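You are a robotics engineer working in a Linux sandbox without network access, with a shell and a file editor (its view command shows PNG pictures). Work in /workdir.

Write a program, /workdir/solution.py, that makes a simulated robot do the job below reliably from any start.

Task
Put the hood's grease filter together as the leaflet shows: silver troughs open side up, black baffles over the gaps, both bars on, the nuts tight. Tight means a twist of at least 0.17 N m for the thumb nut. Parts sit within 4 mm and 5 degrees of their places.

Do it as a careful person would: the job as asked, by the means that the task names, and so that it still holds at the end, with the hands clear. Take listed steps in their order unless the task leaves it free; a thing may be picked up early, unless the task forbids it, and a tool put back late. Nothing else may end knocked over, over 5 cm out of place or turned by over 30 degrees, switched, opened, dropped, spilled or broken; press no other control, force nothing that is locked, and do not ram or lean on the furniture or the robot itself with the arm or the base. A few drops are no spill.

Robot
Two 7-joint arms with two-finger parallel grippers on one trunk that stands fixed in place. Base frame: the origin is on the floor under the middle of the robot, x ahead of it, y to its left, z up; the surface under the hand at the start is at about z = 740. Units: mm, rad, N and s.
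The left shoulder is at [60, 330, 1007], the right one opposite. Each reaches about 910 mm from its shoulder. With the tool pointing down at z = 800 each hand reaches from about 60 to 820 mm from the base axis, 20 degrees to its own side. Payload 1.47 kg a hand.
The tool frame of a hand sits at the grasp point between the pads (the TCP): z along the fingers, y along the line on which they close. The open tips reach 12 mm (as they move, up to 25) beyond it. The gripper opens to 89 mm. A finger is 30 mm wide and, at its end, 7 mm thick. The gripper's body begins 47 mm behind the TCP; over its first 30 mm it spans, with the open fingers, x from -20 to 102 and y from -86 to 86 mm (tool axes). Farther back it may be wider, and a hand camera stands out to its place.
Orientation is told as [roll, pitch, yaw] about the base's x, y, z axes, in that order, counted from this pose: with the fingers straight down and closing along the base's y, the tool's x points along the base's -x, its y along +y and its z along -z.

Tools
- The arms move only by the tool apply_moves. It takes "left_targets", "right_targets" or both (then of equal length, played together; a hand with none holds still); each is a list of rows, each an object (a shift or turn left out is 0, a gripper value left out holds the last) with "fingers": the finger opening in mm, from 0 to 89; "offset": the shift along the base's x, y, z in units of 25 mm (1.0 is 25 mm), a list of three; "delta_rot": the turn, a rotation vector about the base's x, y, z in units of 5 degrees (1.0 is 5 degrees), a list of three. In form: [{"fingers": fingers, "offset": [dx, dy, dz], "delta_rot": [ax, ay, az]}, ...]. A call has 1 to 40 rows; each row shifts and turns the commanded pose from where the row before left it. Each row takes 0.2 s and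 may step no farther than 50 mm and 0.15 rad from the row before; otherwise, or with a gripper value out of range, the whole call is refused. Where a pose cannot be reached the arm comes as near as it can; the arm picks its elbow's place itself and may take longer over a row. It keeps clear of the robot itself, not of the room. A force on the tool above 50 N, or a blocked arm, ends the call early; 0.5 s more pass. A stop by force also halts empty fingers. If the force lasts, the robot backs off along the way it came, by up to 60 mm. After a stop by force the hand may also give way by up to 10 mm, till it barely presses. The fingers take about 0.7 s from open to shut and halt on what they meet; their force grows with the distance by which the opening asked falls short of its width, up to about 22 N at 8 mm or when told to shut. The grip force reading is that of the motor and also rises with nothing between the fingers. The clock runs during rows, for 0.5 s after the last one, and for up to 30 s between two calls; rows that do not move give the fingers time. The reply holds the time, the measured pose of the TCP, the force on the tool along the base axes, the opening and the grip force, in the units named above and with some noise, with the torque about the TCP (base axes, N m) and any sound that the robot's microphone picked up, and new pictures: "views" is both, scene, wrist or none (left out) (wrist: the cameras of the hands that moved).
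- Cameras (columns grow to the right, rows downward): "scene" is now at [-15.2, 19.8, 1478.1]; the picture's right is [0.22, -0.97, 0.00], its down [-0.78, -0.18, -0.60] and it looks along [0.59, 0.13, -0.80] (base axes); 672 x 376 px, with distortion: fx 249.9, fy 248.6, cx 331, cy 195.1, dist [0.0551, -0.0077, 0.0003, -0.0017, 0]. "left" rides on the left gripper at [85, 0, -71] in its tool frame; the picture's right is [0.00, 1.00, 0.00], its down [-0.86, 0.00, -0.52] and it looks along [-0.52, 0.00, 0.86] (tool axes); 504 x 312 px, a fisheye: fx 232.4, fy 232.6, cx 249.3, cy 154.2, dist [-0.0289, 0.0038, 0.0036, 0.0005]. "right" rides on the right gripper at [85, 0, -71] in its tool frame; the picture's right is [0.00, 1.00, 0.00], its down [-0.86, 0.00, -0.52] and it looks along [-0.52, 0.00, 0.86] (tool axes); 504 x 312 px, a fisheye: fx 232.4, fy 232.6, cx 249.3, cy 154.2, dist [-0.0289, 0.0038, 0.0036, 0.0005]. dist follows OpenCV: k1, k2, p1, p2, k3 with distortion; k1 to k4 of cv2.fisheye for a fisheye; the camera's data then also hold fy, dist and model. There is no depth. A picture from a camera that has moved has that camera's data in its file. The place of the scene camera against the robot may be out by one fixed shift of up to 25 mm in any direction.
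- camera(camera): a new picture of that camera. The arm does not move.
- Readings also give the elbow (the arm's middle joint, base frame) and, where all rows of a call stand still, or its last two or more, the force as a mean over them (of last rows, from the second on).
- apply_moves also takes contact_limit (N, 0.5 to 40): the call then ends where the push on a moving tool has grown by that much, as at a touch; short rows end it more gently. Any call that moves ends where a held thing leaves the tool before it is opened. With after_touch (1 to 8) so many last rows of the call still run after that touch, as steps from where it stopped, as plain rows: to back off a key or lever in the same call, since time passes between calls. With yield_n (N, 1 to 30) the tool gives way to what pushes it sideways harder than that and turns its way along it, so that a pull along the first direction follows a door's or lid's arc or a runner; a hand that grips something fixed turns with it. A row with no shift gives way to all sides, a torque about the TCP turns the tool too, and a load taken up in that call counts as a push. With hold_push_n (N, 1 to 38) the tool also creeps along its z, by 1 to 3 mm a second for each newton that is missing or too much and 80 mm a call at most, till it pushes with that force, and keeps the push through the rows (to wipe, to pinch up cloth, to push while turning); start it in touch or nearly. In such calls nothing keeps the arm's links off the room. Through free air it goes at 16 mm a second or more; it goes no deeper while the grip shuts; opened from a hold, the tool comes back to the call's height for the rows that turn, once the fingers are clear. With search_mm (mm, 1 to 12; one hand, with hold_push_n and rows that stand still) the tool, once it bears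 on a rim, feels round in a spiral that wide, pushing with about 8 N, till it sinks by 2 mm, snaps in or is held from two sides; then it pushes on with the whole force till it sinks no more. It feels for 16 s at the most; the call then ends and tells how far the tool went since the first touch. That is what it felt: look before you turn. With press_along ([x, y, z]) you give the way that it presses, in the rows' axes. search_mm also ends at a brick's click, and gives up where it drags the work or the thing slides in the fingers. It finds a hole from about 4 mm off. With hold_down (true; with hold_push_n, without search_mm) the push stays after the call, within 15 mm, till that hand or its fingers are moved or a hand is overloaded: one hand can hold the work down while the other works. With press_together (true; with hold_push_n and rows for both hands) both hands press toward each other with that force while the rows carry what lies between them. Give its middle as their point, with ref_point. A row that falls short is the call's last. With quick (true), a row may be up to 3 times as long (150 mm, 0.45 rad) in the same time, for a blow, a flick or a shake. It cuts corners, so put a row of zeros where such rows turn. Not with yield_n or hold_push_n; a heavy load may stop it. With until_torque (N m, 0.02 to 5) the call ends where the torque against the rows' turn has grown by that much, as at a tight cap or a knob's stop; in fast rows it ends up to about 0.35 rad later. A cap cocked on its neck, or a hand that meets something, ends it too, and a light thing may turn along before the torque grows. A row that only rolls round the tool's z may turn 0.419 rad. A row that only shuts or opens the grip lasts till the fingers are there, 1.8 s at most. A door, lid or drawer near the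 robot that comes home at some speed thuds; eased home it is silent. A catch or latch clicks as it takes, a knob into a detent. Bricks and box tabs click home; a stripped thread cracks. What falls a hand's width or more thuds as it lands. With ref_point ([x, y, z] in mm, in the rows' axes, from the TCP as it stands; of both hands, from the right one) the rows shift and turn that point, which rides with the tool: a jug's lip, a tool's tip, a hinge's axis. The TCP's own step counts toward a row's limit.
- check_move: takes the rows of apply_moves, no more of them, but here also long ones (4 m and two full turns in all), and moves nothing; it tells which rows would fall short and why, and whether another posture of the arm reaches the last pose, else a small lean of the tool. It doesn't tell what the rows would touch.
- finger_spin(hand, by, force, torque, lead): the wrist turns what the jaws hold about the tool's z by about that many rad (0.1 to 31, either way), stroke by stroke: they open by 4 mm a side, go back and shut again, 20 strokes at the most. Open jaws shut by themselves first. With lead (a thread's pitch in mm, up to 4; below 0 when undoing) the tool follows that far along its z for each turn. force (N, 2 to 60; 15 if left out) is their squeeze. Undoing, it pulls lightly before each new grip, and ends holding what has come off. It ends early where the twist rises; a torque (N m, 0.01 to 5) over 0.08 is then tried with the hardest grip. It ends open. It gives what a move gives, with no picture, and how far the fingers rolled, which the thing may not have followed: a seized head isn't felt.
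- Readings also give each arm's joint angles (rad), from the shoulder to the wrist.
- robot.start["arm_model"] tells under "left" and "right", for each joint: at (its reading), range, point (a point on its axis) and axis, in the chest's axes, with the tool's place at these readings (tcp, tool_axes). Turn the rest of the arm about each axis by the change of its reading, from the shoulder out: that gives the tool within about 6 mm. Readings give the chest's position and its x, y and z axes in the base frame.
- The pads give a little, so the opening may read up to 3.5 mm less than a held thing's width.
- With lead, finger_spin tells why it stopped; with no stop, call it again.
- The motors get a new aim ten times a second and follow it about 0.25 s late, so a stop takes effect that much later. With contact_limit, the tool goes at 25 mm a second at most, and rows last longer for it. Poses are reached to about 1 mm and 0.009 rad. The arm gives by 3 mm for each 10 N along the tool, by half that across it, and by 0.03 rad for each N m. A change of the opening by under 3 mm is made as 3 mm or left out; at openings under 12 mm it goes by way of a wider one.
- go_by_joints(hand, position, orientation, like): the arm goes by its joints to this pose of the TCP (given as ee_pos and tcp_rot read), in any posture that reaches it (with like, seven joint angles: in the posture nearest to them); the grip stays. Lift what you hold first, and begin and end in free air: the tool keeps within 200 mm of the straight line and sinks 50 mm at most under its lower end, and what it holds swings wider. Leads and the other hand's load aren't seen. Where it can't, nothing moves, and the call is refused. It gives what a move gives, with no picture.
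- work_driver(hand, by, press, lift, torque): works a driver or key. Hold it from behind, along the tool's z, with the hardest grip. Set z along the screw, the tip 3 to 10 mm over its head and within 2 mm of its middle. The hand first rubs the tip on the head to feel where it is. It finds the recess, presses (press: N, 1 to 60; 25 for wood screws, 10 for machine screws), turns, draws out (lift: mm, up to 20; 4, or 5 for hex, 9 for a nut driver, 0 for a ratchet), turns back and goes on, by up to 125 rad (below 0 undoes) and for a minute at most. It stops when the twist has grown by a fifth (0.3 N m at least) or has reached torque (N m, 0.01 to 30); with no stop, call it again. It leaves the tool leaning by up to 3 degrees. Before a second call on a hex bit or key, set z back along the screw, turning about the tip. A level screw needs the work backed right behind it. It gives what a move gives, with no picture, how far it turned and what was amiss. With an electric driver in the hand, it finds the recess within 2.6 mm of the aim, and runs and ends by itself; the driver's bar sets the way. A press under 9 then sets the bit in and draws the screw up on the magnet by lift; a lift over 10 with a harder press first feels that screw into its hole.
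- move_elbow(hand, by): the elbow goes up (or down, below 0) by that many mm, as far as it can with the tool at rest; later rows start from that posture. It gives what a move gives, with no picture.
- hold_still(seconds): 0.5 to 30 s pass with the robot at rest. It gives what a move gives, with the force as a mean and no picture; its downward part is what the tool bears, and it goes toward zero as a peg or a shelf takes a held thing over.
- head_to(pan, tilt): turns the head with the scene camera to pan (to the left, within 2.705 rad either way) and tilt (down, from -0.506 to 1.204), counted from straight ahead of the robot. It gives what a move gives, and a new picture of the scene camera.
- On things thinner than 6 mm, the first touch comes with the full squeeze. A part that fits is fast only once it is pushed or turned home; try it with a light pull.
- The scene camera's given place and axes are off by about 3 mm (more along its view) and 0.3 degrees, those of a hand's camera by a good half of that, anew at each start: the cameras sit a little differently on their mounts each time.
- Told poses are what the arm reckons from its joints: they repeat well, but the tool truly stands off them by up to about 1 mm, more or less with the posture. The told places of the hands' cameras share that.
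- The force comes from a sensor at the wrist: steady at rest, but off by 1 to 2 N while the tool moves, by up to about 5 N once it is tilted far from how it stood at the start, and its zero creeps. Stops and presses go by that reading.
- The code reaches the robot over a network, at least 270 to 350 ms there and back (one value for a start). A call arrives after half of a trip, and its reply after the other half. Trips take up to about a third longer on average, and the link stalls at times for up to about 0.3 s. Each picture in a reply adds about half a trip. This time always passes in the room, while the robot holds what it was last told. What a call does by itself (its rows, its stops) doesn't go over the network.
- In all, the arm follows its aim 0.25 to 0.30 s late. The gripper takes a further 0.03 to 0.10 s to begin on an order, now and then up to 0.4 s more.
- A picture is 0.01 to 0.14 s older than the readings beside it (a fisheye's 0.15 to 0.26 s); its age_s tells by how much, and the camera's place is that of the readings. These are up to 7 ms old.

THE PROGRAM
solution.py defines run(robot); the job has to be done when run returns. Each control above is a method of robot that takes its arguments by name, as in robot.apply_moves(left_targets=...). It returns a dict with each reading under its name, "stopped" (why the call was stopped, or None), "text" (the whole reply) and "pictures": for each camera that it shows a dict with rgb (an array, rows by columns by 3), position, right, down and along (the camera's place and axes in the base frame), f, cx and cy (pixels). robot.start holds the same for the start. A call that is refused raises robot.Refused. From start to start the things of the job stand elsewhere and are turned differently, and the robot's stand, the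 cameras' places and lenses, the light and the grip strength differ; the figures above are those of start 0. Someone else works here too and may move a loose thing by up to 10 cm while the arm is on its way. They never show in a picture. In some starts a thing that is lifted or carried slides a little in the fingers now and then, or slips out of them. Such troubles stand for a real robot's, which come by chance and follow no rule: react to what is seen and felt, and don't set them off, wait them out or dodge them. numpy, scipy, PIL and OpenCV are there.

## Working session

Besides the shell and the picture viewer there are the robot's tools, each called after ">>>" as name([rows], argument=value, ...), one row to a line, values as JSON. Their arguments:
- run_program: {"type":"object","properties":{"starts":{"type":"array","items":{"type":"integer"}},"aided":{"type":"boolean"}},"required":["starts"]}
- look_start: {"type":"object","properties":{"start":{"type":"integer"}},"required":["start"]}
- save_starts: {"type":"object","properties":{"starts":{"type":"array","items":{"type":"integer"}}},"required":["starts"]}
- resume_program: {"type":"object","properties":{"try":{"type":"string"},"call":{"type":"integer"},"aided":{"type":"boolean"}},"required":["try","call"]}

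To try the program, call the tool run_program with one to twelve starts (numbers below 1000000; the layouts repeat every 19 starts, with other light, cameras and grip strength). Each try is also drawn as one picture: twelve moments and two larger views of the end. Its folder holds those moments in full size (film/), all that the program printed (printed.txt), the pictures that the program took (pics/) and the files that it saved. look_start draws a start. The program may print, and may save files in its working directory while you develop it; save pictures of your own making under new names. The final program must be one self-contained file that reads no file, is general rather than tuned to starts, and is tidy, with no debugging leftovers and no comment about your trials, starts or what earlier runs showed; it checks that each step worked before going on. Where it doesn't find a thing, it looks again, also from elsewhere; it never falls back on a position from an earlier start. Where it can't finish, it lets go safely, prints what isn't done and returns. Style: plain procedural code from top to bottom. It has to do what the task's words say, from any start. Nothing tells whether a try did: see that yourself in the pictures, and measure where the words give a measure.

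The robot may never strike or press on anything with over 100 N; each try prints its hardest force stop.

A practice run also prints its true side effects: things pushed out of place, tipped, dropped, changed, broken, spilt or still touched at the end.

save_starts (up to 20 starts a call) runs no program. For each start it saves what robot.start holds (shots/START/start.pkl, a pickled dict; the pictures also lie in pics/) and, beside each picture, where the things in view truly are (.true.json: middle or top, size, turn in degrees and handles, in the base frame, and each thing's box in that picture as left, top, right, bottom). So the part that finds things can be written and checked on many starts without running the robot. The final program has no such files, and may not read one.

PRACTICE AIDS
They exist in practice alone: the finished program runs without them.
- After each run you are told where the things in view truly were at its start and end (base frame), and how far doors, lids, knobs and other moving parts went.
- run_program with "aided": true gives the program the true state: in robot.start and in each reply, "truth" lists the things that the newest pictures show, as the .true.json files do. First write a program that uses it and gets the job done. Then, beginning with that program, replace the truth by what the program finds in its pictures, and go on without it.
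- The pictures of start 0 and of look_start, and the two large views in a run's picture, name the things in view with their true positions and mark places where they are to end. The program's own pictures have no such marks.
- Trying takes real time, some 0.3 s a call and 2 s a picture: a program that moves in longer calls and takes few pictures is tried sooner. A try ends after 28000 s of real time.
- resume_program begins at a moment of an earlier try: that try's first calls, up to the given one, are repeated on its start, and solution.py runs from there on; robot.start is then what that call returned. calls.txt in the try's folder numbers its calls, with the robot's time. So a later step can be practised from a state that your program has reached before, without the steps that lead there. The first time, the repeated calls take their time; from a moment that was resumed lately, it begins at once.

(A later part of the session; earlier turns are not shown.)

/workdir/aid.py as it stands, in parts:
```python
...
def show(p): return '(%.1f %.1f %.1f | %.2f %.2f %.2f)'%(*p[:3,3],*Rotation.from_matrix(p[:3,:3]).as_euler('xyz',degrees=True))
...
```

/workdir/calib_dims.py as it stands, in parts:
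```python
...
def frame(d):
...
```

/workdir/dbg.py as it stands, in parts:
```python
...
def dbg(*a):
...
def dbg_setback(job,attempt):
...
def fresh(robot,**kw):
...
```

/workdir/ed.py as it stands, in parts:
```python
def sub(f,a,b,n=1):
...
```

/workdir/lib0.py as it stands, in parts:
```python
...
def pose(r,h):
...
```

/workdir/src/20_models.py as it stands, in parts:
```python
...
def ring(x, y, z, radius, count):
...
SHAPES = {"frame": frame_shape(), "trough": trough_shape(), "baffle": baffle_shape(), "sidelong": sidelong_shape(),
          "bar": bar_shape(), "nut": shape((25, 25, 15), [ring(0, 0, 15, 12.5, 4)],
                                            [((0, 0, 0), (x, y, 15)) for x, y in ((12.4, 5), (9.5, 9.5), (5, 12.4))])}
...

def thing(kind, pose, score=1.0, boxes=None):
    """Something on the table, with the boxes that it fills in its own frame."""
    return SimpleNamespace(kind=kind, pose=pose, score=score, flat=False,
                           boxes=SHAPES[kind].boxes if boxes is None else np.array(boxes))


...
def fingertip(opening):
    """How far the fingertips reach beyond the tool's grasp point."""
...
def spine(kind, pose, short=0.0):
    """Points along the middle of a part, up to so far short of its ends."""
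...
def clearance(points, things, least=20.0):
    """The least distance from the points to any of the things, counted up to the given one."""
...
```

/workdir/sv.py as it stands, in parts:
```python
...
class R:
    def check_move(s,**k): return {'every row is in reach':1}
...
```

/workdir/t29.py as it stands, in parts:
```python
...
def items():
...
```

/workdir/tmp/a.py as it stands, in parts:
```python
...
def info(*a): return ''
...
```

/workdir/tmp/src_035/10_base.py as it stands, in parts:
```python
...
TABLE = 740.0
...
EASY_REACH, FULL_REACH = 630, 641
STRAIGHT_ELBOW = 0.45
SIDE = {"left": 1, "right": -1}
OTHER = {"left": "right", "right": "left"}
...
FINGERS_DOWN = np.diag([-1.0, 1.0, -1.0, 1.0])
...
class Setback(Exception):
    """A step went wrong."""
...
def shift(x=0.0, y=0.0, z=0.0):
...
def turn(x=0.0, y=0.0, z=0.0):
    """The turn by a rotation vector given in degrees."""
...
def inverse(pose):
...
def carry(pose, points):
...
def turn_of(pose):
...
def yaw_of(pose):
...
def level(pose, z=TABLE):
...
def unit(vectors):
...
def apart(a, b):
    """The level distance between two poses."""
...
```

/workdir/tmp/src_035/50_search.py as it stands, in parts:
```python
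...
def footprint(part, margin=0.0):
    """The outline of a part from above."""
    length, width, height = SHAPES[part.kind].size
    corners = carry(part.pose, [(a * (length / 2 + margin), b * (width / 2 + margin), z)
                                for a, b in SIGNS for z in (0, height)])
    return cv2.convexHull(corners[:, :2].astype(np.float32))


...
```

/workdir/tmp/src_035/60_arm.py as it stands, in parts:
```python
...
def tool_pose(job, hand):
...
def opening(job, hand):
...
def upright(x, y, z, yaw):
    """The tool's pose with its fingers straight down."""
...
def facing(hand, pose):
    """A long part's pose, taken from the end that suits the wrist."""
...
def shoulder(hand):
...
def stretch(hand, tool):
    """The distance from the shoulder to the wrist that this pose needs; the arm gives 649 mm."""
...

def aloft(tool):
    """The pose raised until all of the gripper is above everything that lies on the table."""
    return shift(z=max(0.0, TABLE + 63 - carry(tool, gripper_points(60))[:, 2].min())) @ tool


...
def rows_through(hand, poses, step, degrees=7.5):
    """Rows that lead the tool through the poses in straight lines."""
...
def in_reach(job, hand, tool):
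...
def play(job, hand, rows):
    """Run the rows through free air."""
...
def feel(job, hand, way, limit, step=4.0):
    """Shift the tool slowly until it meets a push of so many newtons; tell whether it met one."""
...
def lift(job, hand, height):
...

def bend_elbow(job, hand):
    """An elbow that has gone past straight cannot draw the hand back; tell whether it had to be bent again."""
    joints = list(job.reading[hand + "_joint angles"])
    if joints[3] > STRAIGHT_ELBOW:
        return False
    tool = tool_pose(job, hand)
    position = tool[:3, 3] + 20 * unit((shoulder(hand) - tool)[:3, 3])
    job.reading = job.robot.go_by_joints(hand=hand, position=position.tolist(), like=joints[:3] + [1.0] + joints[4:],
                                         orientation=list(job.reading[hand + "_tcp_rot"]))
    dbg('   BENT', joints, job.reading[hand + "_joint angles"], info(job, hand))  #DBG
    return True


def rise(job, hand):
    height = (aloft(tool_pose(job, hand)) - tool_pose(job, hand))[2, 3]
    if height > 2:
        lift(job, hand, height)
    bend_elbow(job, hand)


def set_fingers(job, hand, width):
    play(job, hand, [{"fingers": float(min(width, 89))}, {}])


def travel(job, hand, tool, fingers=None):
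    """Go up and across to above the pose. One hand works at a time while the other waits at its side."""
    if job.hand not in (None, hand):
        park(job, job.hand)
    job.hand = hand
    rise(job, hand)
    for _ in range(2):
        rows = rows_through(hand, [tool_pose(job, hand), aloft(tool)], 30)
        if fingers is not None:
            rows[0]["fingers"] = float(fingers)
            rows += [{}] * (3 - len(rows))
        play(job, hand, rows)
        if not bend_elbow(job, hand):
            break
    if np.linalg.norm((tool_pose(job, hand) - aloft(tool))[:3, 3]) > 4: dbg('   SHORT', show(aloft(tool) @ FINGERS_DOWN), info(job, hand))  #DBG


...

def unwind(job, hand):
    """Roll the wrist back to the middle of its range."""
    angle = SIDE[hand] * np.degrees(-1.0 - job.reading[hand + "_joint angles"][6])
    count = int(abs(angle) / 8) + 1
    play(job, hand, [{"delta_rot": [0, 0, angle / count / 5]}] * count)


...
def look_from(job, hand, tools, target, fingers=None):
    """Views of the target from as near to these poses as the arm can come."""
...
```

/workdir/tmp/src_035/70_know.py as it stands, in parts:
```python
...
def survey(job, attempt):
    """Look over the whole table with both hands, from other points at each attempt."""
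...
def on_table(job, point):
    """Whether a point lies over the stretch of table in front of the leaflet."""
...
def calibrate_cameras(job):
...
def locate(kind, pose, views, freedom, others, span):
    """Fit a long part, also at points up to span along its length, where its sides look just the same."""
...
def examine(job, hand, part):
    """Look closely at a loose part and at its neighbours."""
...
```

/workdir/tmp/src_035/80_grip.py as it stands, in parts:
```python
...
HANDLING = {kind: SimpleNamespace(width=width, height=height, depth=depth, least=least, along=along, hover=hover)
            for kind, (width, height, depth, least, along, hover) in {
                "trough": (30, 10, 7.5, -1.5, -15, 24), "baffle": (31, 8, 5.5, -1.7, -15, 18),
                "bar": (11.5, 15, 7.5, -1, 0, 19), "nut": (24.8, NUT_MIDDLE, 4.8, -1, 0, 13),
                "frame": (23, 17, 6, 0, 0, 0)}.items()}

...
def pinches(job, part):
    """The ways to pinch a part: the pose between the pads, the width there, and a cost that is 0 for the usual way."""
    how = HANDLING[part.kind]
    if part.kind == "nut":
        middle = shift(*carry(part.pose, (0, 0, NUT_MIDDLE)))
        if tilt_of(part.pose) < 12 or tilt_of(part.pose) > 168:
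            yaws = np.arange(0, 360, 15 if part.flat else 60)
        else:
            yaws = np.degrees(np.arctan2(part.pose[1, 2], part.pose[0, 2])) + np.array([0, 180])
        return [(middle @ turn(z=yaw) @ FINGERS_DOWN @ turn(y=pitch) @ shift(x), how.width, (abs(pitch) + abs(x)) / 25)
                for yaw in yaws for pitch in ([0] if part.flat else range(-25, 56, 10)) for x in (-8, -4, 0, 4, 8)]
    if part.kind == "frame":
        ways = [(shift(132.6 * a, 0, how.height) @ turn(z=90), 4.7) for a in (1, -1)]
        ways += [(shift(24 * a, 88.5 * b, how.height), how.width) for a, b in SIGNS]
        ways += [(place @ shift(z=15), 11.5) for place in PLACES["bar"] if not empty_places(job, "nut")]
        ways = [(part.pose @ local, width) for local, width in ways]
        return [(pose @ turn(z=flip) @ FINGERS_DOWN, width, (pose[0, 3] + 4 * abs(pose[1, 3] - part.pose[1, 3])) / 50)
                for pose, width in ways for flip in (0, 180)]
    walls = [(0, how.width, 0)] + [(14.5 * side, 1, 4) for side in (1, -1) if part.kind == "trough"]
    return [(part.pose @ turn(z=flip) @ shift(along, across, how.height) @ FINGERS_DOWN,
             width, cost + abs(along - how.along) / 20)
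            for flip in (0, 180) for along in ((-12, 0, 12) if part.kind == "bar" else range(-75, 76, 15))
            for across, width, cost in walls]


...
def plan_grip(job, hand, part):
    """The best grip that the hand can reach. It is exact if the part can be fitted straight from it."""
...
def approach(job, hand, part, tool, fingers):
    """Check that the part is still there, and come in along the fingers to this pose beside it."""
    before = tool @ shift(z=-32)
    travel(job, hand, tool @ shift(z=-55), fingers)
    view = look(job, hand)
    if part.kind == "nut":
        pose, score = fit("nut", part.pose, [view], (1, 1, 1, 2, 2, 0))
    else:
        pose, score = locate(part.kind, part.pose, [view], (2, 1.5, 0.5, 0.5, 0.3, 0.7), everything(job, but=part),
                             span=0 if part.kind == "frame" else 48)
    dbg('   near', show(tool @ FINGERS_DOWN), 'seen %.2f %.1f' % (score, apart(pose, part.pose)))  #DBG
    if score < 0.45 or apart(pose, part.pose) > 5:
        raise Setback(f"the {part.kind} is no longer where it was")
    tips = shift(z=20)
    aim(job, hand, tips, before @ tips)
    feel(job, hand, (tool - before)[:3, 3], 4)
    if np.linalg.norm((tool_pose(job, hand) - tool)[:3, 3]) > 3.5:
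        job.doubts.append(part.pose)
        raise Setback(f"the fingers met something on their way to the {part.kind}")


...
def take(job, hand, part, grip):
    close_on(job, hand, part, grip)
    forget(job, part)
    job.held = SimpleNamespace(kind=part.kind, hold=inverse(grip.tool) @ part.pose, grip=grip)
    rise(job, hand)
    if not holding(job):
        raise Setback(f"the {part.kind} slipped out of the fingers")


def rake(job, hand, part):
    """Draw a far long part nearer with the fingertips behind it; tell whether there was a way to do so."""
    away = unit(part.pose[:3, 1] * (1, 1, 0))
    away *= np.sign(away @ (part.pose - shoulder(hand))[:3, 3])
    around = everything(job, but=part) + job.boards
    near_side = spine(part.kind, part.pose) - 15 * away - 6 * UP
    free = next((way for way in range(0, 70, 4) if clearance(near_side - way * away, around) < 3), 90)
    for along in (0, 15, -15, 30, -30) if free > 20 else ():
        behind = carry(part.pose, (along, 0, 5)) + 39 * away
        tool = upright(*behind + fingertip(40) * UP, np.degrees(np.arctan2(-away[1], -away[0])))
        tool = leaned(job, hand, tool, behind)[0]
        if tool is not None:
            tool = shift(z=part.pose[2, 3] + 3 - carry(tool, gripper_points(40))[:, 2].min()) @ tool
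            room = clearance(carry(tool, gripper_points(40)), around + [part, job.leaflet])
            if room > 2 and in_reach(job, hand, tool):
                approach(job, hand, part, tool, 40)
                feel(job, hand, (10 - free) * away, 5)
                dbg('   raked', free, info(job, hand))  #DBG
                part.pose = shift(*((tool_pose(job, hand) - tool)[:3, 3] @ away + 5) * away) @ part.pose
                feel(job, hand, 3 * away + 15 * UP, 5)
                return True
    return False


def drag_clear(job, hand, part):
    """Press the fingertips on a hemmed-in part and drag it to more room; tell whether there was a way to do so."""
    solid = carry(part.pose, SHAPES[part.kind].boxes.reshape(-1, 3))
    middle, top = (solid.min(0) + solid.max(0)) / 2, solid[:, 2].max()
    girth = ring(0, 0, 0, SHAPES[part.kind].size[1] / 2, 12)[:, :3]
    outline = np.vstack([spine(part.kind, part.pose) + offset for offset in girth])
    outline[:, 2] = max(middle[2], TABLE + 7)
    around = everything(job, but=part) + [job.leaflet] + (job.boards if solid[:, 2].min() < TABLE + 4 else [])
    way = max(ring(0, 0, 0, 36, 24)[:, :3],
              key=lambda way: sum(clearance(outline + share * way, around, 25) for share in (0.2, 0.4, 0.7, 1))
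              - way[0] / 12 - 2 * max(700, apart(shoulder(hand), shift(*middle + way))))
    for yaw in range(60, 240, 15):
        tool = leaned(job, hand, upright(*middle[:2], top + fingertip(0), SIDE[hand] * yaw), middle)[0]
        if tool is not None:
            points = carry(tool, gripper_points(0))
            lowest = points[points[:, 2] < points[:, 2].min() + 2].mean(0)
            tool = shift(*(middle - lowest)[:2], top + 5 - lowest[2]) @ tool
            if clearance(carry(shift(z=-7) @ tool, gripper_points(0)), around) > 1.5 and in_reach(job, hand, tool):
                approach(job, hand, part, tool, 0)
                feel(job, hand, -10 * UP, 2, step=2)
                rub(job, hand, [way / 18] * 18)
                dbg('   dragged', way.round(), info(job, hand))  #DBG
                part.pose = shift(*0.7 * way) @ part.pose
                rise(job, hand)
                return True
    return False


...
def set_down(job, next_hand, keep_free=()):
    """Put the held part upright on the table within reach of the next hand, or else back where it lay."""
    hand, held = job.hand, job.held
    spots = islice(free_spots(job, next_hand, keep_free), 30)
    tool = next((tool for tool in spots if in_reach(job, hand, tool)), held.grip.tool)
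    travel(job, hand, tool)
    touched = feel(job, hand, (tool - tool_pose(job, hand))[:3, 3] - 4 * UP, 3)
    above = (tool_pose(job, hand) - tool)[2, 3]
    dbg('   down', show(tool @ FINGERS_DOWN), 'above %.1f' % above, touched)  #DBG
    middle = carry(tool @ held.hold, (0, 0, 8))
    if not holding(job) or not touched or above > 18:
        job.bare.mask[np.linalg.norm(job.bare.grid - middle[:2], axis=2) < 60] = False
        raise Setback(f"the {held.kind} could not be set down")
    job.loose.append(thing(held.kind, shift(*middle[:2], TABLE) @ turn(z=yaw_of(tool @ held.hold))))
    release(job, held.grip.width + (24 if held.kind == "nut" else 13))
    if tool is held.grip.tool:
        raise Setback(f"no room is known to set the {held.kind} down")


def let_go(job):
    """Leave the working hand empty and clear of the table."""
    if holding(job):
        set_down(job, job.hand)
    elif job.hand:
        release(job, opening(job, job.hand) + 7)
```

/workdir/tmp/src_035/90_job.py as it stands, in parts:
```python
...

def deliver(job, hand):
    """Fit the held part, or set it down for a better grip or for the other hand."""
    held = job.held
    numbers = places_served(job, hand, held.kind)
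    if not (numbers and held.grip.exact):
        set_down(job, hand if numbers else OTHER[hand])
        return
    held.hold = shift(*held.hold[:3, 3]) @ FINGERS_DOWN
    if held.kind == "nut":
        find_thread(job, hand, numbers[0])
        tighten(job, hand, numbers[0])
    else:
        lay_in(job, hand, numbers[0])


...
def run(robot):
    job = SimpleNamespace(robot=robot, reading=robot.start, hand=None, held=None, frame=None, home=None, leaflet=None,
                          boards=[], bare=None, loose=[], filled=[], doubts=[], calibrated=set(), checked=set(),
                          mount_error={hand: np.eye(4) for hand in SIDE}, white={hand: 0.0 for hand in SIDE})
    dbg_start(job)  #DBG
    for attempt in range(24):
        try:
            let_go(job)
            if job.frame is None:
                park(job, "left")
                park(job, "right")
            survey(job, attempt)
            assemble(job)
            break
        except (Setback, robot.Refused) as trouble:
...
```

```bash
cd /workdir && python3 - <<'E'
from ed import sub
# ---- arms
sub(60,'''def aloft(tool):''','''def drawn_in(hand, tool):
    """The pose shifted toward the shoulder by as much as it lies out of reach."""
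    inward = unit((shoulder(hand) - tool)[:3, 3] * (1, 1, 0))
    return shift(*max(0.0, stretch(hand, tool) - FULL_REACH) * inward) @ tool


def aloft(tool):''')
s=open('src/60_arm.py').read()
a=s.index('def bend_elbow'); b=s.index('def unwind')
s=s[:a]+'''def bend_elbow(job, hand):
    """An elbow that has gone past straight cannot draw the hand back, so bend it by its joints."""
    joints = list(job.reading[hand + "_joint angles"])
    if joints[3] < STRAIGHT_ELBOW:
        tool = tool_pose(job, hand)
        position = tool[:3, 3] + 20 * unit((shoulder(hand) - tool)[:3, 3])
        job.reading = job.robot.go_by_joints(hand=hand, position=position.tolist(),
                                             orientation=list(job.reading[hand + "_tcp_rot"]),
                                             like=joints[:3] + [1.0] + joints[4:])
        dbg('   BENT', joints, job.reading[hand + "_joint angles"], info(job, hand))  #DBG


def go_home(job, hand):
    """Bring the arm by its joints to its side of the table, in a posture from which the wrist can turn both ways."""
    headroom = TABLE + 150 - tool_pose(job, hand)[2, 3]
    if headroom > 0:
        dbg('   HOME', job.reading[hand + "_joint angles"], info(job, hand))  #DBG
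        lift(job, hand, headroom)
    job.reading = job.robot.go_by_joints(hand=hand, position=[400, 400 * SIDE[hand], 1000],
                                         orientation=[0, 0, SIDE[hand] * np.pi / 2],
                                         like=[-0.2, -0.3, 0, 2.2, 0, 1.1, -1.8])


def rise(job, hand):
    """Lift the hand clear of the work, and mend the posture if the elbow or the wrist has folded the wrong way."""
    height = (aloft(tool_pose(job, hand)) - tool_pose(job, hand))[2, 3]
    if height > 2:
        lift(job, hand, height)
    bend_elbow(job, hand)
    if job.reading[hand + "_joint angles"][5] < 0:
        go_home(job, hand)


def set_fingers(job, hand, width):
    play(job, hand, [{"fingers": float(min(width, 89))}, {}])


def cross_to(job, hand, tool, fingers=None):
    """Go straight through free air; tell whether the tool arrived."""
    rows = rows_through(hand, [tool_pose(job, hand), tool], 30)
    if fingers is not None:
        rows[0]["fingers"] = float(fingers)
        rows += [{}] * (3 - len(rows))
    dbg_drop(job, hand, rows)  #DBG
    play(job, hand, rows)
    error = inverse(tool) @ tool_pose(job, hand)
    if np.linalg.norm(error[:3, 3]) > 5 or np.linalg.norm(turn_of(error)) > 3: dbg('   SHORT', show(tool @ FINGERS_DOWN), show(error), job.reading[hand + "_joint angles"])  #DBG
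    return np.linalg.norm(error[:3, 3]) < 12 and np.linalg.norm(turn_of(error)) < 6


def travel(job, hand, tool, fingers=None):
    """Go up and across to above the pose. One hand works at a time while the other waits at its side."""
    if job.hand not in (None, hand):
        park(job, job.hand)
    job.hand = hand
    rise(job, hand)
    goal = drawn_in(hand, aloft(tool))
    if not cross_to(job, hand, goal, fingers):
        go_home(job, hand)
        if not cross_to(job, hand, goal, fingers):
            raise Setback(f"the {hand} arm does not get where it is sent")


def park(job, hand):
    if hand == job.hand:
        travel(job, hand, upright(400, 400 * SIDE[hand], 1000, 90 * SIDE[hand]))
    go_home(job, hand)
    job.hand = None


'''+s[b:]
open('src/60_arm.py','w').write(s)

# ---- forms
sub(20,'''def thing(kind, pose, score=1.0, boxes=None):
    """Something on the table, with the boxes that it fills in its own frame."""
    return SimpleNamespace(kind=kind, pose=pose, score=score, flat=False,
                           boxes=SHAPES[kind].boxes if boxes is None else np.array(boxes))
''','''def thing(kind, pose, score=1.0, boxes=None, form=None):
    """Something on the table, with the boxes that it fills in its own frame.

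    Its form is the shape that it shows as it lies: upside down, a baffle has that of a trough and the reverse."""
    return SimpleNamespace(kind=kind, form=form or kind, pose=pose, score=score, flat=False,
                           boxes=SHAPES[form or kind].boxes if boxes is None else np.array(boxes))
''')
sub(50,'''    length, width, height = SHAPES[part.kind].size
''','''    length, width, height = SHAPES[part.form].size
''')
sub(80,'''                "frame": (23, 17, 6, 0, 0, 0)}.items()}''','''                "sidelong": (14.4, 20, 7.5, 0, -15, 0), "frame": (23, 17, 6, 0, 0, 0)}.items()}''')
sub(80,'''    how = HANDLING[part.kind]
    if part.kind == "nut":
        middle = shift''','''    how = HANDLING[part.form]
    if part.kind == "nut":
        middle = shift''')
sub(80,'''    walls = [(0, how.width, 0)] + [(14.5 * side, 1, 4) for side in (1, -1) if part.kind == "trough"]
    return [(part.pose @ turn(z=flip) @ shift(along, across, how.height) @ FINGERS_DOWN,
             width, cost + abs(along - how.along) / 20)
            for flip in (0, 180) for along in ((-12, 0, 12) if part.kind == "bar" else range(-75, 76, 15))
            for across, width, cost in walls]''','''    walls = [(0, how.width, 0)] + [(14.5 * side, 1, 4) for side in (1, -1) if part.form == "trough"]
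    offsets = (-12, 0, 12) if part.kind == "bar" else range(-75, 76 if part.form == part.kind else 16, 15)
    return [(part.pose @ turn(z=flip) @ shift(along, across, how.height) @ FINGERS_DOWN,
             width, cost + abs(along - how.along) / 20)
            for flip in (0, 180) for along in offsets for across, width, cost in walls]''')
sub(80,'''    how = HANDLING[part.kind]
    askew''','''    how = HANDLING[part.form]
    askew''')
sub(80,'''locate(part.kind, part.pose, [view], (2, 1.5''','''locate(part.form, part.pose, [view], (2, 1.5''')
sub(80,'''SimpleNamespace(kind=part.kind, hold=inverse(grip.tool) @ part.pose, grip=grip)''','''SimpleNamespace(kind=part.kind, form=part.form, hold=inverse(grip.tool) @ part.pose, grip=grip)''')
sub(80,'''near_side = spine(part.kind, part.pose)''','''near_side = spine(part.form, part.pose)''')
sub(80,'''solid = carry(part.pose, SHAPES[part.kind].boxes.reshape(-1, 3))''','''solid = carry(part.pose, part.boxes.reshape(-1, 3))''')
sub(80,'''SHAPES[part.kind].size[1] / 2, 12)''','''SHAPES[part.form].size[1] / 2, 12)''')
sub(80,'''np.vstack([spine(part.kind, part.pose) + offset''','''np.vstack([spine(part.form, part.pose) + offset''')
sub(80,'''    way = max(ring(0, 0, 0, 36, 24)[:, :3],
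              key=lambda way: sum(clearance(outline + share * way, around, 25) for share in (0.2, 0.4, 0.7, 1))
''','''    way = max((way for way in ring(0, 0, 0, 36, 24)[:, :3] if way[0] > 0 or on_table(job, middle + 3 * way)),
              key=lambda way: sum(clearance(outline + share * way, around, 25) for share in (0.2, 0.4, 0.7, 1))
''')
sub(80,'''    job.loose.append(thing(held.kind, shift(*middle[:2], TABLE) @ turn(z=yaw_of(tool @ held.hold))))
''','''    job.loose.append(thing(held.kind, shift(*middle[:2], TABLE) @ turn(z=yaw_of(tool @ held.hold)), form=held.form))
''')
sub(80,'''def let_go(job):''','''def turn_over(job):
    """Pass the held trough or baffle in the air to the other hand, which takes it from another side."""
    giver, taker, held, how = job.hand, OTHER[job.hand], job.held, HANDLING[job.held.kind]
    lean = SIDE[giver] * (45 if held.form == "sidelong" else 90)
    middle = carry(held.hold, (0, 0, SHAPES[held.form].size[2] / 2))
    pitch = np.degrees(np.arctan2(held.hold[0, 2], -held.hold[2, 2]))
    centred = shift(*middle) @ turn(y=-pitch) @ FINGERS_DOWN
    taken = shift(min(middle[0] + 60, 0) - 60 - middle[0] + 0, 0, fingertip(how.width) - 6) @ FINGERS_DOWN
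    raise Setback("unfinished")


def let_go(job):''')
E
cat >> dbg.py <<'E'
DROP=0
RNG=np.random.default_rng(1)
def dbg_drop(job,hand,rows):
    # practice only: open the fingers on the way, to stand for a slip
    if DROP and job.held and hand==job.hand and job.held.kind in DROPKINDS and len(rows)>3 and getattr(job,'drops',0)<DROPMAX and RNG.random()<DROP:
        job.drops=getattr(job,'drops',0)+1
        k=int(RNG.integers(1,len(rows)-1)); rows[k]['fingers']=float(job.held.grip.width+25)
        job.reading=job.robot.apply_moves(**{hand+'_targets':rows[:min(k+3,40)]}); dbg('DROPPED',job.held.kind,k,len(rows)); job.held=None
        raise Setback('dropped')
E
```

```text
(no output)
```

```bash
cd /workdir && python3 - <<'E'
from ed import sub
s=open('src/80_grip.py').read()
a=s.index('def turn_over'); b=s.index('def let_go')
s=s[:a]+'''def meeting(job, width):
    """Where both tools stand when the other hand takes the held part from another side, and its hold there."""
    giver, held = job.hand, job.held
    lean = SIDE[giver] * (45 if held.form == "sidelong" else 90)
    lean = globals().get('LEAN', 0) * SIDE[giver] or lean  #DBG
    middle = carry(held.hold, (0, 0, SHAPES[held.form].size[2] / 2))
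    given = shift(*middle) @ turn(y=np.degrees(np.arctan2(-held.hold[0, 2], -held.hold[2, 2]))) @ FINGERS_DOWN
    taken = shift(min(-55 - middle[0], 0), 0, fingertip(width) - 5) @ FINGERS_DOWN
    for x in (450, 520, 400):
        for yaw in (180, 0):
            tools = {giver: shift(x, 0, TABLE) @ turn(x=-lean) @ turn(z=yaw) @ inverse(given),
                     OTHER[giver]: shift(x, 0, TABLE) @ turn(x=lean) @ turn(z=180 - yaw) @ inverse(taken)}
            height = max((aloft(tool) - tool)[2, 3] for tool in tools.values())
            tools = {hand: shift(z=height) @ tool for hand, tool in tools.items()}
            dbg('   meet', x, yaw, [job.robot.check_move(**{h + "_targets": rows_through(h, [tool_pose(job, h), tools[h]], 100, 20)})['text'] for h in SIDE])  #DBG
            if all(in_reach(job, hand, tool) for hand, tool in tools.items()):
                return tools, taken @ shift(z=-7)
    raise Setback(f"the hands cannot meet to turn the {held.kind} over")


def turn_over(job):
    """Pass the held trough or baffle to the other hand so that it turns onto another side."""
    giver, taker, kind = job.hand, OTHER[job.hand], job.held.kind
    width = HANDLING[kind].width
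    width = globals().get('WIDTH', width)  #DBG
    tools, hold = meeting(job, width)
    travel(job, giver, tools[giver])
    try:
        if not cross_to(job, taker, tools[taker] @ shift(z=-45), 50) or feel(job, taker, 45 * tools[taker][:3, 2], 4):
            dbg('   met', info(job, taker))  #DBG
            raise Setback(f"the {taker} hand does not get to the {kind}")
        set_fingers(job, taker, 0)
        dbg('   taken', info(job, taker), info(job, giver))  #DBG
        if abs(opening(job, taker) - width) > 4:
            raise Setback(f"the {taker} hand did not get hold of the {kind}")
        grip = SimpleNamespace(tool=job.held.grip.tool, width=width, exact=False)
        job.hand, job.held = taker, SimpleNamespace(kind=kind, form=kind, hold=hold, grip=grip)
    finally:
        free = OTHER[job.hand]
        set_fingers(job, free, 50)
        cross_to(job, free, tool_pose(job, free) @ shift(z=-60))
        go_aside(job, free)


'''+s[b:]
open('src/80_grip.py','w').write(s)
sub(60,'''def go_home(job, hand):
    """Bring the arm by its joints to its side of the table, in a posture from which the wrist can turn both ways."""
    headroom = TABLE + 150 - tool_pose(job, hand)[2, 3]
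    if headroom > 0:
        dbg('   HOME', job.reading[hand + "_joint angles"], info(job, hand))  #DBG
        lift(job, hand, headroom)
    job.reading = job.robot.go_by_joints(hand=hand, position=[400, 400 * SIDE[hand], 1000],
''','''def home(hand):
    return upright(400, 400 * SIDE[hand], 1000, 90 * SIDE[hand])


def go_home(job, hand):
    """Bring the arm by its joints to its side of the table, in a posture from which the wrist can turn both ways."""
    headroom = TABLE + 150 - tool_pose(job, hand)[2, 3]
    if headroom > 0:
        dbg('   HOME', job.reading[hand + "_joint angles"], info(job, hand))  #DBG
        lift(job, hand, headroom)
    job.reading = job.robot.go_by_joints(hand=hand, position=home(hand)[:3, 3].tolist(),
''')
sub(60,'''def travel(job, hand, tool, fingers=None):
    """Go up and across to above the pose. One hand works at a time while the other waits at its side."""
    if job.hand not in (None, hand):
        park(job, job.hand)
    job.hand = hand
''','''def park(job, hand):
    rise(job, hand)
    cross_to(job, hand, home(hand))
    go_home(job, hand)


def travel(job, hand, tool, fingers=None):
    """Go up and across to above the pose. One hand works at a time while the other waits at its side."""
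    if apart(tool_pose(job, OTHER[hand]), home(OTHER[hand])) > 10:
        park(job, OTHER[hand])
    job.hand = hand
''')
sub(60,'''def park(job, hand):
    if hand == job.hand:
        travel(job, hand, upright(400, 400 * SIDE[hand], 1000, 90 * SIDE[hand]))
    go_home(job, hand)
    job.hand = None


''','')
sub(80,'go_aside(job, free)','park(job, free)')
sub(90,'''                park(job, "left")
                park(job, "right")
''','''                go_home(job, "left")
                go_home(job, "right")
''')
sub(90,'''            if job.hand:
                park(job, job.hand)
''','''            if job.hand:
                park(job, job.hand)
            break
''')
sub(90,'''def deliver(job, hand):
    """Fit the held part, or set it down for a better grip or for the other hand."""
    held = job.held
''','''def deliver(job):
    """Fit the held part, or set it down turned over, for a better grip or for the other hand."""
    if job.held.form != job.held.kind:
        turn_over(job)
    hand, held = job.hand, job.held
''')
sub(90,"deliver(job, hand)","deliver(job)")
E
cat > exp17.py <<'E'
def run(robot):
    global LEAN,WIDTH
    job=fresh(robot)
    go_home(job,'left'); go_home(job,'right'); survey(job,0); calibrate_cameras(job)
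    for kind,LEAN,WIDTH in (('trough',90,30),('trough',45,16),('baffle',45,14),('baffle',90,31)):
        try:
            part=min((p for p in job.loose if p.kind==kind and p.pose[2,3]>743),key=lambda p:p.pose[0,3])
            hand=min(SIDE,key=lambda h:apart(shoulder(h),part.pose))
            examine(job,hand,part); grip=plan_grip(job,hand,part); take(job,hand,part,grip)
            turn_over(job)
            if LEAN==45: job.held.form='sidelong'
            set_down(job,job.hand)
            p=job.loose[-1]; p.pose[2,3]=740
            above = facing(job.hand, level(p.pose, 740)) @ FINGERS_DOWN
            look_from(job, job.hand, [above @ shift(*offset) for offset in ((-60, -30, -100), (0, 0, -125), (30, 35, -75))], p.pose, 89)
            dbg('LOOKED',kind,LEAN,show(p.pose))
        except (Setback,robot.Refused) as e:
            print(kind,LEAN,e); dbg_setback(job,0); let_go(job)
    survey(job,1); park(job,job.hand)
E
./build.sh aid.py dbg.py exp17.py
```

```text
(no output)
```

>>> run_program(starts=[204,198])

```text
start 204: the program ran to its end; ended at 365 s after 193 calls; force stops 0; side effects: none; picture: runs/037_start204/film.png
truly, at the start (base frame, mm): filter frame middle [658.0, 43.0, 759.0], turned -88.0 degrees; silver trough middle [535.0, 319.0, 756.0], turned -2.0 degrees; silver trough middle [595.0, 317.0, 756.0], turned -2.0 degrees; silver trough middle [655.0, 315.0, 756.0], turned -2.0 degrees; silver trough middle [714.0, 313.0, 756.0], turned -2.0 degrees; silver trough middle [774.0, 311.0, 756.0], turned -2.0 degrees; black baffle middle [615.0, -235.0, 755.0], turned 0.0 degrees; black baffle middle [675.0, -235.0, 755.0], turned 0.0 degrees; black baffle middle [735.0, -235.0, 755.0], turned 0.0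 degrees; black baffle middle [812.0, -208.0, 755.0], turned -176.0 degrees; clamp bar middle [664.0, 453.0, 759.0], turned -2.0 degrees; clamp bar middle [680.0, -373.0, 759.0], turned 0.0 degrees; thumb nut middle [512.0, -170.0, 751.0], turned 94.0 degrees; thumb nut middle [500.0, -229.0, 752.0], turned 94.0 degrees; thumb nut middle [535.0, -276.0, 755.0], turned 136.0 degrees; thumb nut middle [511.0, -336.0, 749.0], turned 153.0 degrees
truly, at the end (base frame, mm): 
trough 45 the fingers met something on their way to the trough

start 198: the program crashed; ended at 240 s after 127 calls; force stops 0; side effects: filter trough1 is still touched; picture: runs/037_start198/film.png
truly, at the start (base frame, mm): filter frame middle [582.0, 44.0, 759.0], turned -7.0 degrees; silver trough middle [454.0, 329.0, 752.0], turned 0.0 degrees; silver trough middle [550.0, 286.0, 756.0], turned 3.0 degrees; silver trough middle [625.0, 315.0, 756.0], turned 0.0 degrees; silver trough middle [685.0, 315.0, 756.0], turned 0.0 degrees; silver trough middle [765.0, 265.0, 756.0], turned 176.0 degrees; black baffle middle [565.0, -235.0, 755.0], turned 0.0 degrees; black baffle middle [625.0, -235.0, 755.0], turned 0.0 degrees; black baffle middle [685.0, -235.0, 755.0], turned 0.0 degrees; black baffle middle [745.0, -235.0, 755.0], turned 0.0 degrees; clamp bar middle [630.0, 453.0, 759.0], turned 0.0 degrees; clamp bar middle [630.0, -373.0, 759.0], turned 0.0 degrees; thumb nut middle [459.0, -120.0, 747.0], turned -118.0 degrees; thumb nut middle [473.0, -230.0, 755.0], turned -126.0 degrees; thumb nut middle [463.0, -293.0, 751.0], turned 168.0 degrees; thumb nut middle [509.0, -156.0, 755.0], turned 57.0 degrees
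truly, at the end (base frame, mm): filter frame middle [419.0, 2.0, 759.0], turned -15.0 degrees; silver trough middle [278.0, 57.0, 748.0], turned 165.0 degrees; silver trough middle [506.0, 269.0, 801.0], turned -175.0 degrees; silver trough middle [625.0, 315.0, 756.0], turned 0.0 degrees; silver trough middle [685.0, 315.0, 756.0], turned 0.0 degrees; silver trough middle [765.0, 265.0, 756.0], turned 176.0 degrees; black baffle middle [565.0, -235.0, 755.0], turned 0.0 degrees; black baffle middle [625.0, -235.0, 755.0], turned 0.0 degrees; black baffle middle [685.0, -235.0, 755.0], turned 0.0 degrees; black baffle middle [745.0, -235.0, 755.0], turned 0.0 degrees; clamp bar middle [630.0, 453.0, 759.0], turned 0.0 degrees; clamp bar middle [630.0, -373.0, 759.0], turned 0.0 degrees; thumb nut middle [509.0, -156.0, 755.0], turned 57.0 degrees; trough board middle [630.0, 345.0, 744.0], turned -90.0 degrees; grease filter leaflet middle [900.0, 40.0, 873.0], turned -90.0 degrees
trough 45 the trough could not be set down
Traceback (most recent call last):
  File "solution.py", line 1734, in run
    set_down(job,job.hand)
    ~~~~~~~~^^^^^^^^^^^^^^
  File "solution.py", line 1282, in set_down
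    raise Setback(f"the {held.kind} could not be set down")
<run_path>.Setback: the trough could not be set down

During handling of the above exception, another exception occurred:

Traceback (most recent call last):
  File "solution.py", line 1740, in run
    print(kind,LEAN,e); dbg_setback(job,0); let_go(job)
                                            ~~~~~~^^^^^
  File "solution.py", line 1336, in let_go
    set_down(job, job.hand)
    ~~~~~~~~^^^^^^^^^^^^^^^
  File "solution.py", line 1282, in set_down
    raise Setback(f"the {held.kind} could not be set down")
<run_path>.Setback: the trough could not be set down
```

```bash
cd /workdir && grep -v " aim " runs/037_start198/log.txt | awk '$1>=38' | cut -c1-330; echo; grep -v " aim " runs/037_start204/log.txt | awk '$1>=38' | cut -c1-260
```

```text
  38    82 cal left (1.0 0.2 2.0 | -0.10 0.07 0.04) (582.1 43.9 740.0 | 0.01 0.03 173.20) [0.8  0.86 0.85]
  44    92 examine left trough (456.3 328.5 744.8 | -14.33 0.15 89.62) 0.88 
  45    92    grip w30/43 room 5.0 shallow 0.0 exact 0 cost -7.5
  47    96    near (449.3 313.6 771.7 | -14.33 0.15 89.62) seen 0.92 0.7
  50   102    shut [449.2, 313.6, 772.4] F[0.2, -0.8, 0.3] T[0.18, 0.04, 0.04] w30.0 
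  53   104    meet 450 180 ['every row is in reach', 'every row is in reach']
  59   123    taken [409.8, -18.4, 888.7] F[-0.1, -0.3, 0.5] T[-0.18, -0.05, 0.26] w30.0  [464.7, 18.4, 888.7] F[2.4, -3.2, 2.6] T[-0.04, 0.34, -0.47] w30.0 
  72   147    down (362.1 83.9 765.3 | 0.00 0.00 -90.00) above 0.5 True
  80   156 LOOKED trough 90 (362.1 43.9 740.0 | 0.00 0.00 -90.00)
  88   171 examine left trough (550.2 286.5 748.3 | 1.84 -0.20 93.03) 0.81 
  89   171    grip w30/43 room 5.0 shallow 0.0 exact 1 cost -10.5
  91   175    near (551.4 271.7 775.7 | 0.00 -0.00 93.07) seen 0.86 0.2
  95   183    shut [551.8, 271.8, 774.9] F[-0.3, -0.5, 0.8] T[0.11, 0.01, 0.01] w30.0 
  98   184    meet 450 180 ['every row is in reach', 'every row is in reach']
 104   200    taken [409.2, -13.4, 844.2] F[-0.9, 2.7, 2.0] T[-0.08, -0.11, 0.09] w15.5  [465.2, 14.2, 843.7] F[1.3, -4.9, -3.5] T[0.31, 0.08, 0.04] w30.0 
 111   217    down (282.1 83.9 765.3 | 0.00 0.00 -90.00) above 34.0 True
 111   217 SETBACK the trough could not be set down | [280.8, 83.8, 799.3] F[0.2, 0.3, 0.1] T[-0.03, 0.02, 0.0] w12.7 stopped in row 8 (right hand): the force on the tool changed by as much as was asked; the commanded pose now lies on the row's line, as far along as the tool got
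 111   217    truth []
 123   225    SHORT (511.7 223.1 824.1 | 0.00 -0.00 93.07) (88.9 165.8 -0.6 | -0.11 0.29 -123.52) [3.061, -1.354, -1.56, 1.833, -1.363, 1.524, 1.11]
 123   225    HOME [3.061, -1.354, -1.56, 1.833, -1.363, 1.524, 1.11] [350.9, 125.4, 824.7] F[0.4, 0.7, -0.1] T[-0.07, 0.03, 0.01] w12.7 
 127   239    down (551.4 271.7 775.7 | 0.00 -0.00 93.07) above 42.6 False

  38    80 cal left (1.1 0.4 -0.8 | 0.03 -0.03 -0.02) (658.3 43.1 740.0 | -0.01 -0.00 91.70) [0.76 0.82 0.82]
  44    90 examine left trough (534.9 318.9 748.3 | 1.94 -0.19 87.87) 0.82 
  45    90    grip w30/43 room 5.0 shallow 0.0 exact 1 cost -10.5
  47    93    near (534.7 304.0 775.7 | 0.00 -0.00 87.92) seen 0.87 0.1
  51   100    shut [534.5, 304.0, 775.0] F[-0.5, 0.4, 0.8] T[-0.17, -0.07, 0.0] w29.9 
  54   102    meet 450 180 ['every row is in reach', 'every row is in reach']
  60   120    taken [409.7, -17.8, 889.8] F[-0.4, -0.2, 0.7] T[-0.1, -0.1, 0.02] w29.9  [464.9, 19.2, 889.5] F[-1.0, 0.5, -2.0] T[0.0, 0.05, 0.12] w29.9 
  67   140    down (478.3 83.1 765.3 | 0.00 0.00 -90.00) above 0.2 True
  75   149 LOOKED trough 90 (478.3 43.1 740.0 | 0.00 0.00 -90.00)
  83   163 examine left trough (594.8 317.0 748.8 | 2.04 -0.19 87.96) 0.80 
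  84   163    grip w30/43 room 5.0 shallow 0.0 exact 1 cost -10.5
  86   167    near (594.7 302.2 775.7 | 0.00 -0.00 88.03) seen 0.88 0.1
  89   173 SETBACK the fingers met something on their way to the trough | [595.3, 302.1, 780.0] F[-0.1, 0.2, 1.3] T[-0.01, 0.01, 0.02] w42.8 stopped in row 9 (left hand): the force on the tool changed by as much as was asked; the commanded pose now lies on the
  89   173    truth []
  99   186 examine right baffle (615.5 -234.9 748.8 | -1.20 -0.27 89.87) 0.81 
 100   186    grip w31/44 room 5.0 shallow 0.0 exact 1 cost -10.5
 102   189    near (615.2 -220.1 775.6 | 0.00 -0.00 -90.09) seen 0.86 0.2
 105   196    shut [616.1, -219.7, 775.5] F[0.1, -0.3, 0.2] T[0.12, 0.02, 0.01] w31.3 
 108   198    meet 450 180 ['every row is in reach', 'every row is in reach']
 114   213    taken [410.7, 13.2, 843.4] F[-0.2, 1.0, 0.6] T[-0.14, 0.01, 0.0] w13.6  [465.8, -14.2, 845.5] F[0.0, 0.0, -0.3] T[0.07, -0.03, 0.02] w30.8 
 121   231    down (438.3 253.1 765.3 | 0.00 0.00 90.00) above 7.9 True
 129   239 LOOKED baffle 45 (438.3 293.1 740.0 | 0.00 0.00 90.00)
 137   251 examine right baffle (675.3 -235.0 748.8 | -1.16 -0.62 89.72) 0.85 
 138   251    grip w31/44 room 5.0 shallow 0.0 exact 1 cost -10.5
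 140   254    near (675.1 -220.1 775.6 | 0.00 0.00 -90.17) seen 0.88 0.2
 145   262    shut [675.2, -220.2, 775.5] F[0.1, -0.1, -0.1] T[0.05, 0.0, 0.0] w31.3 
 148   264    meet 450 180 ['every row is in reach', 'every row is in reach']
 154   282    taken [409.5, 18.6, 889.4] F[-0.7, 0.6, -0.3] T[0.09, 0.06, 0.13] w31.3  [466.4, -20.5, 889.3] F[0.0, 0.1, 2.8] T[-0.04, 0.12, -0.02] w30.8 
 161   302    down (398.3 3.1 765.3 | 0.00 0.00 90.00) above 0.4 True
 169   311 LOOKED baffle 90 (398.3 43.1 740.0 | 0.00 0.00 90.00)
 191   348 stock frame (658.2 43.0 740.0 | -0.00 0.00 91.69) 1.39 ['1.39', '0.89', '0.75'] leaflet [850.  44.] 0.96 3
 191   348     trough (546,315,748|0.94) (654,315,747|0.90) (715,312,743|0.84) (777,311,744|0.77) (475,40,742|0.68)
 191   348     baffle (734,-234,748|1.14) (812,-208,747|1.12) (400,45,742|0.88) (439,292,752|0.86)
 191   348     bar (679,-372,748|1.07) (663,452,748|0.94)
 191   348     nut (534,-276,753|0.88) (498,-228,744|0.85) (514,-168,744|0.84) (510,-330,744|0.83)
```

View /workdir/runs/037_start198/film.png

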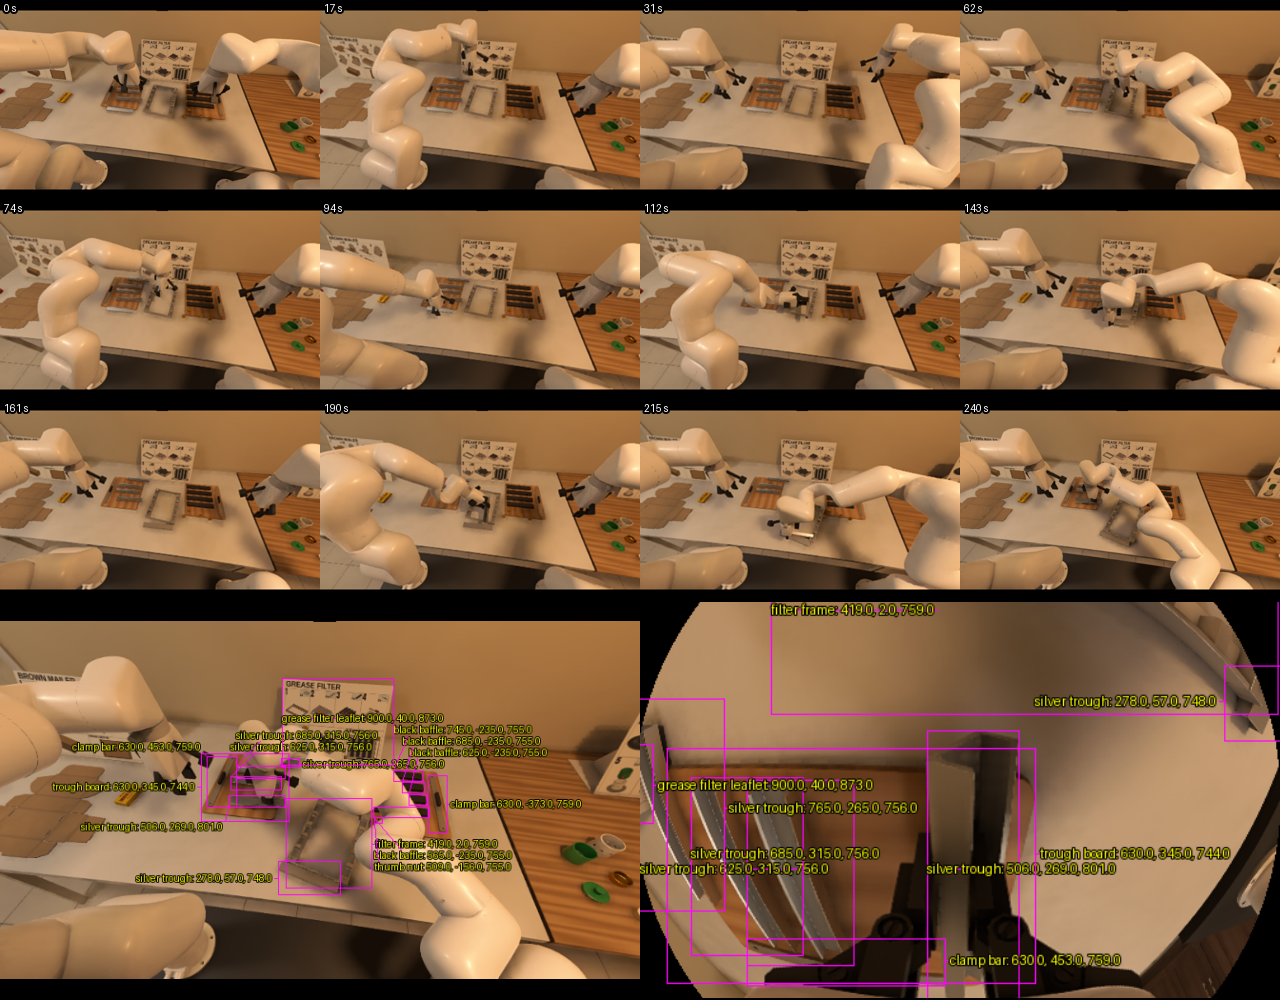

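```bash
cd /workdir && awk '$1>=95 && $1<=127' runs/037_start198/joints.txt | cut -c1-170; ls runs/037_start198/film; python3 mont.py tmp/a.png 1.0 2 0 $(ls runs/037_start198/film/*.png | sed -n '9,12p')
```

```text
  95 apply left [551.8, 271.8, 774.9] [-0.003, -0.002, 1.62] [0.045, 0.389, 0.073, 2.145, -0.052, 0.607, -1.367] [219.2, 319.1, 1258.0]
  96 apply left [551.6, 271.6, 823.9] [-0.003, -0.002, 1.62] [0.037, 0.283, 0.084, 2.128, -0.038, 0.73, -1.377] [192.3, 321.1, 1274.1]
 101 apply left [465.2, 13.7, 843.9] [0.791, -0.005, 3.14] [0.105, 0.253, 0.377, 2.278, 1.25, 0.642, -0.597] [177.9, 298.0, 1279.0]
 102 apply right [409.4, -47.0, 876.1] [0.785, -0.005, 0.005] [1.967, -0.649, -1.515, 2.609, 0.297, 0.26, -3.068] [175.9, -470.8, 1242.0]
 103 apply right [410.0, -14.2, 843.9] [0.787, -0.007, 0.002] [2.22, -0.787, -1.77, 2.578, -0.152, 0.106, -2.733] [231.0, -470.0, 1206.2]
 104 apply right [409.2, -13.4, 844.2] [0.786, -0.009, 0.005] [2.222, -0.784, -1.77, 2.578, -0.152, 0.106, -2.733] [230.8, -469.0, 1207.0]
 105 apply left [465.7, 14.3, 844.0] [0.784, -0.002, -3.14] [0.108, 0.25, 0.377, 2.279, 1.248, 0.634, -0.592] [177.1, 298.0, 1279.0]
 106 apply left [464.6, 56.4, 886.6] [0.784, -0.002, -3.138] [0.042, 0.089, 0.323, 2.337, 1.145, 0.778, -0.518] [134.9, 310.0, 1293.9]
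 107 apply left [400.2, 400.7, 1001.1] [-0.001, 0.0, 1.574] [-0.164, -0.438, -0.035, 2.367, -0.016, 1.213, -1.759] [-16.1, 319.0, 1295.0]
 108 go_by left [400.4, 400.2, 999.6] [0.0, -0.001, 1.574] [-0.164, -0.438, -0.033, 2.368, -0.016, 1.21, -1.756] [-16.1, 319.0, 1295.0]
 110 apply right [283.1, 84.8, 824.9] [0.005, 0.0, -1.564] [3.061, -0.579, -1.918, 2.176, -0.73, 0.89, 0.017] [239.2, -295.1, 1242.1]
 111 apply right [280.8, 83.8, 799.3] [-0.002, 0.0, -1.566] [3.054, -0.721, -1.908, 2.175, -0.899, 0.92, 0.124] [270.1, -298.8, 1216.0]
 122 apply right [281.6, 84.0, 824.8] [0.0, 0.002, -1.574] [3.004, -0.689, -1.833, 2.169, -0.845, 0.962, 0.101] [262.0, -307.0, 1225.1]
 123 apply right [350.9, 125.4, 824.7] [0.002, 0.005, -2.503] [3.061, -1.354, -1.56, 1.833, -1.363, 1.524, 1.11] [349.1, -300.9, 1071.0]
 124 apply right [351.3, 124.8, 889.9] [-0.005, 0.0, -2.499] [3.058, -1.216, -1.501, 1.78, -1.208, 1.559, 1.065] [336.9, -301.2, 1111.9]
 125 go_by right [400.1, -400.0, 1000.1] [-0.002, -0.002, -1.571] [-0.154, -0.436, -0.042, 2.365, -0.021, 1.213, -1.756] [-16.0, -319.9, 1294.9]
 126 apply right [513.1, 224.4, 826.1] [-0.003, 0.007, 1.627] [0.791, 1.169, 0.286, 0.646, -0.278, 1.353, 2.482] [253.0, -113.8, 1075.1]
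 127 apply right [516.1, 228.1, 818.3] [0.0, 0.005, 1.627] [0.822, 1.276, 0.278, 0.464, -0.271, 1.421, 2.461] [249.8, -104.2, 1043.9]
00_0s.png
01_17s.png
02_31s.png
03_62s.png
04_74s.png
05_94s.png
06_112s.png
07_143s.png
08_161s.png
09_190s.png
10_215s.png
11_240s.png
```

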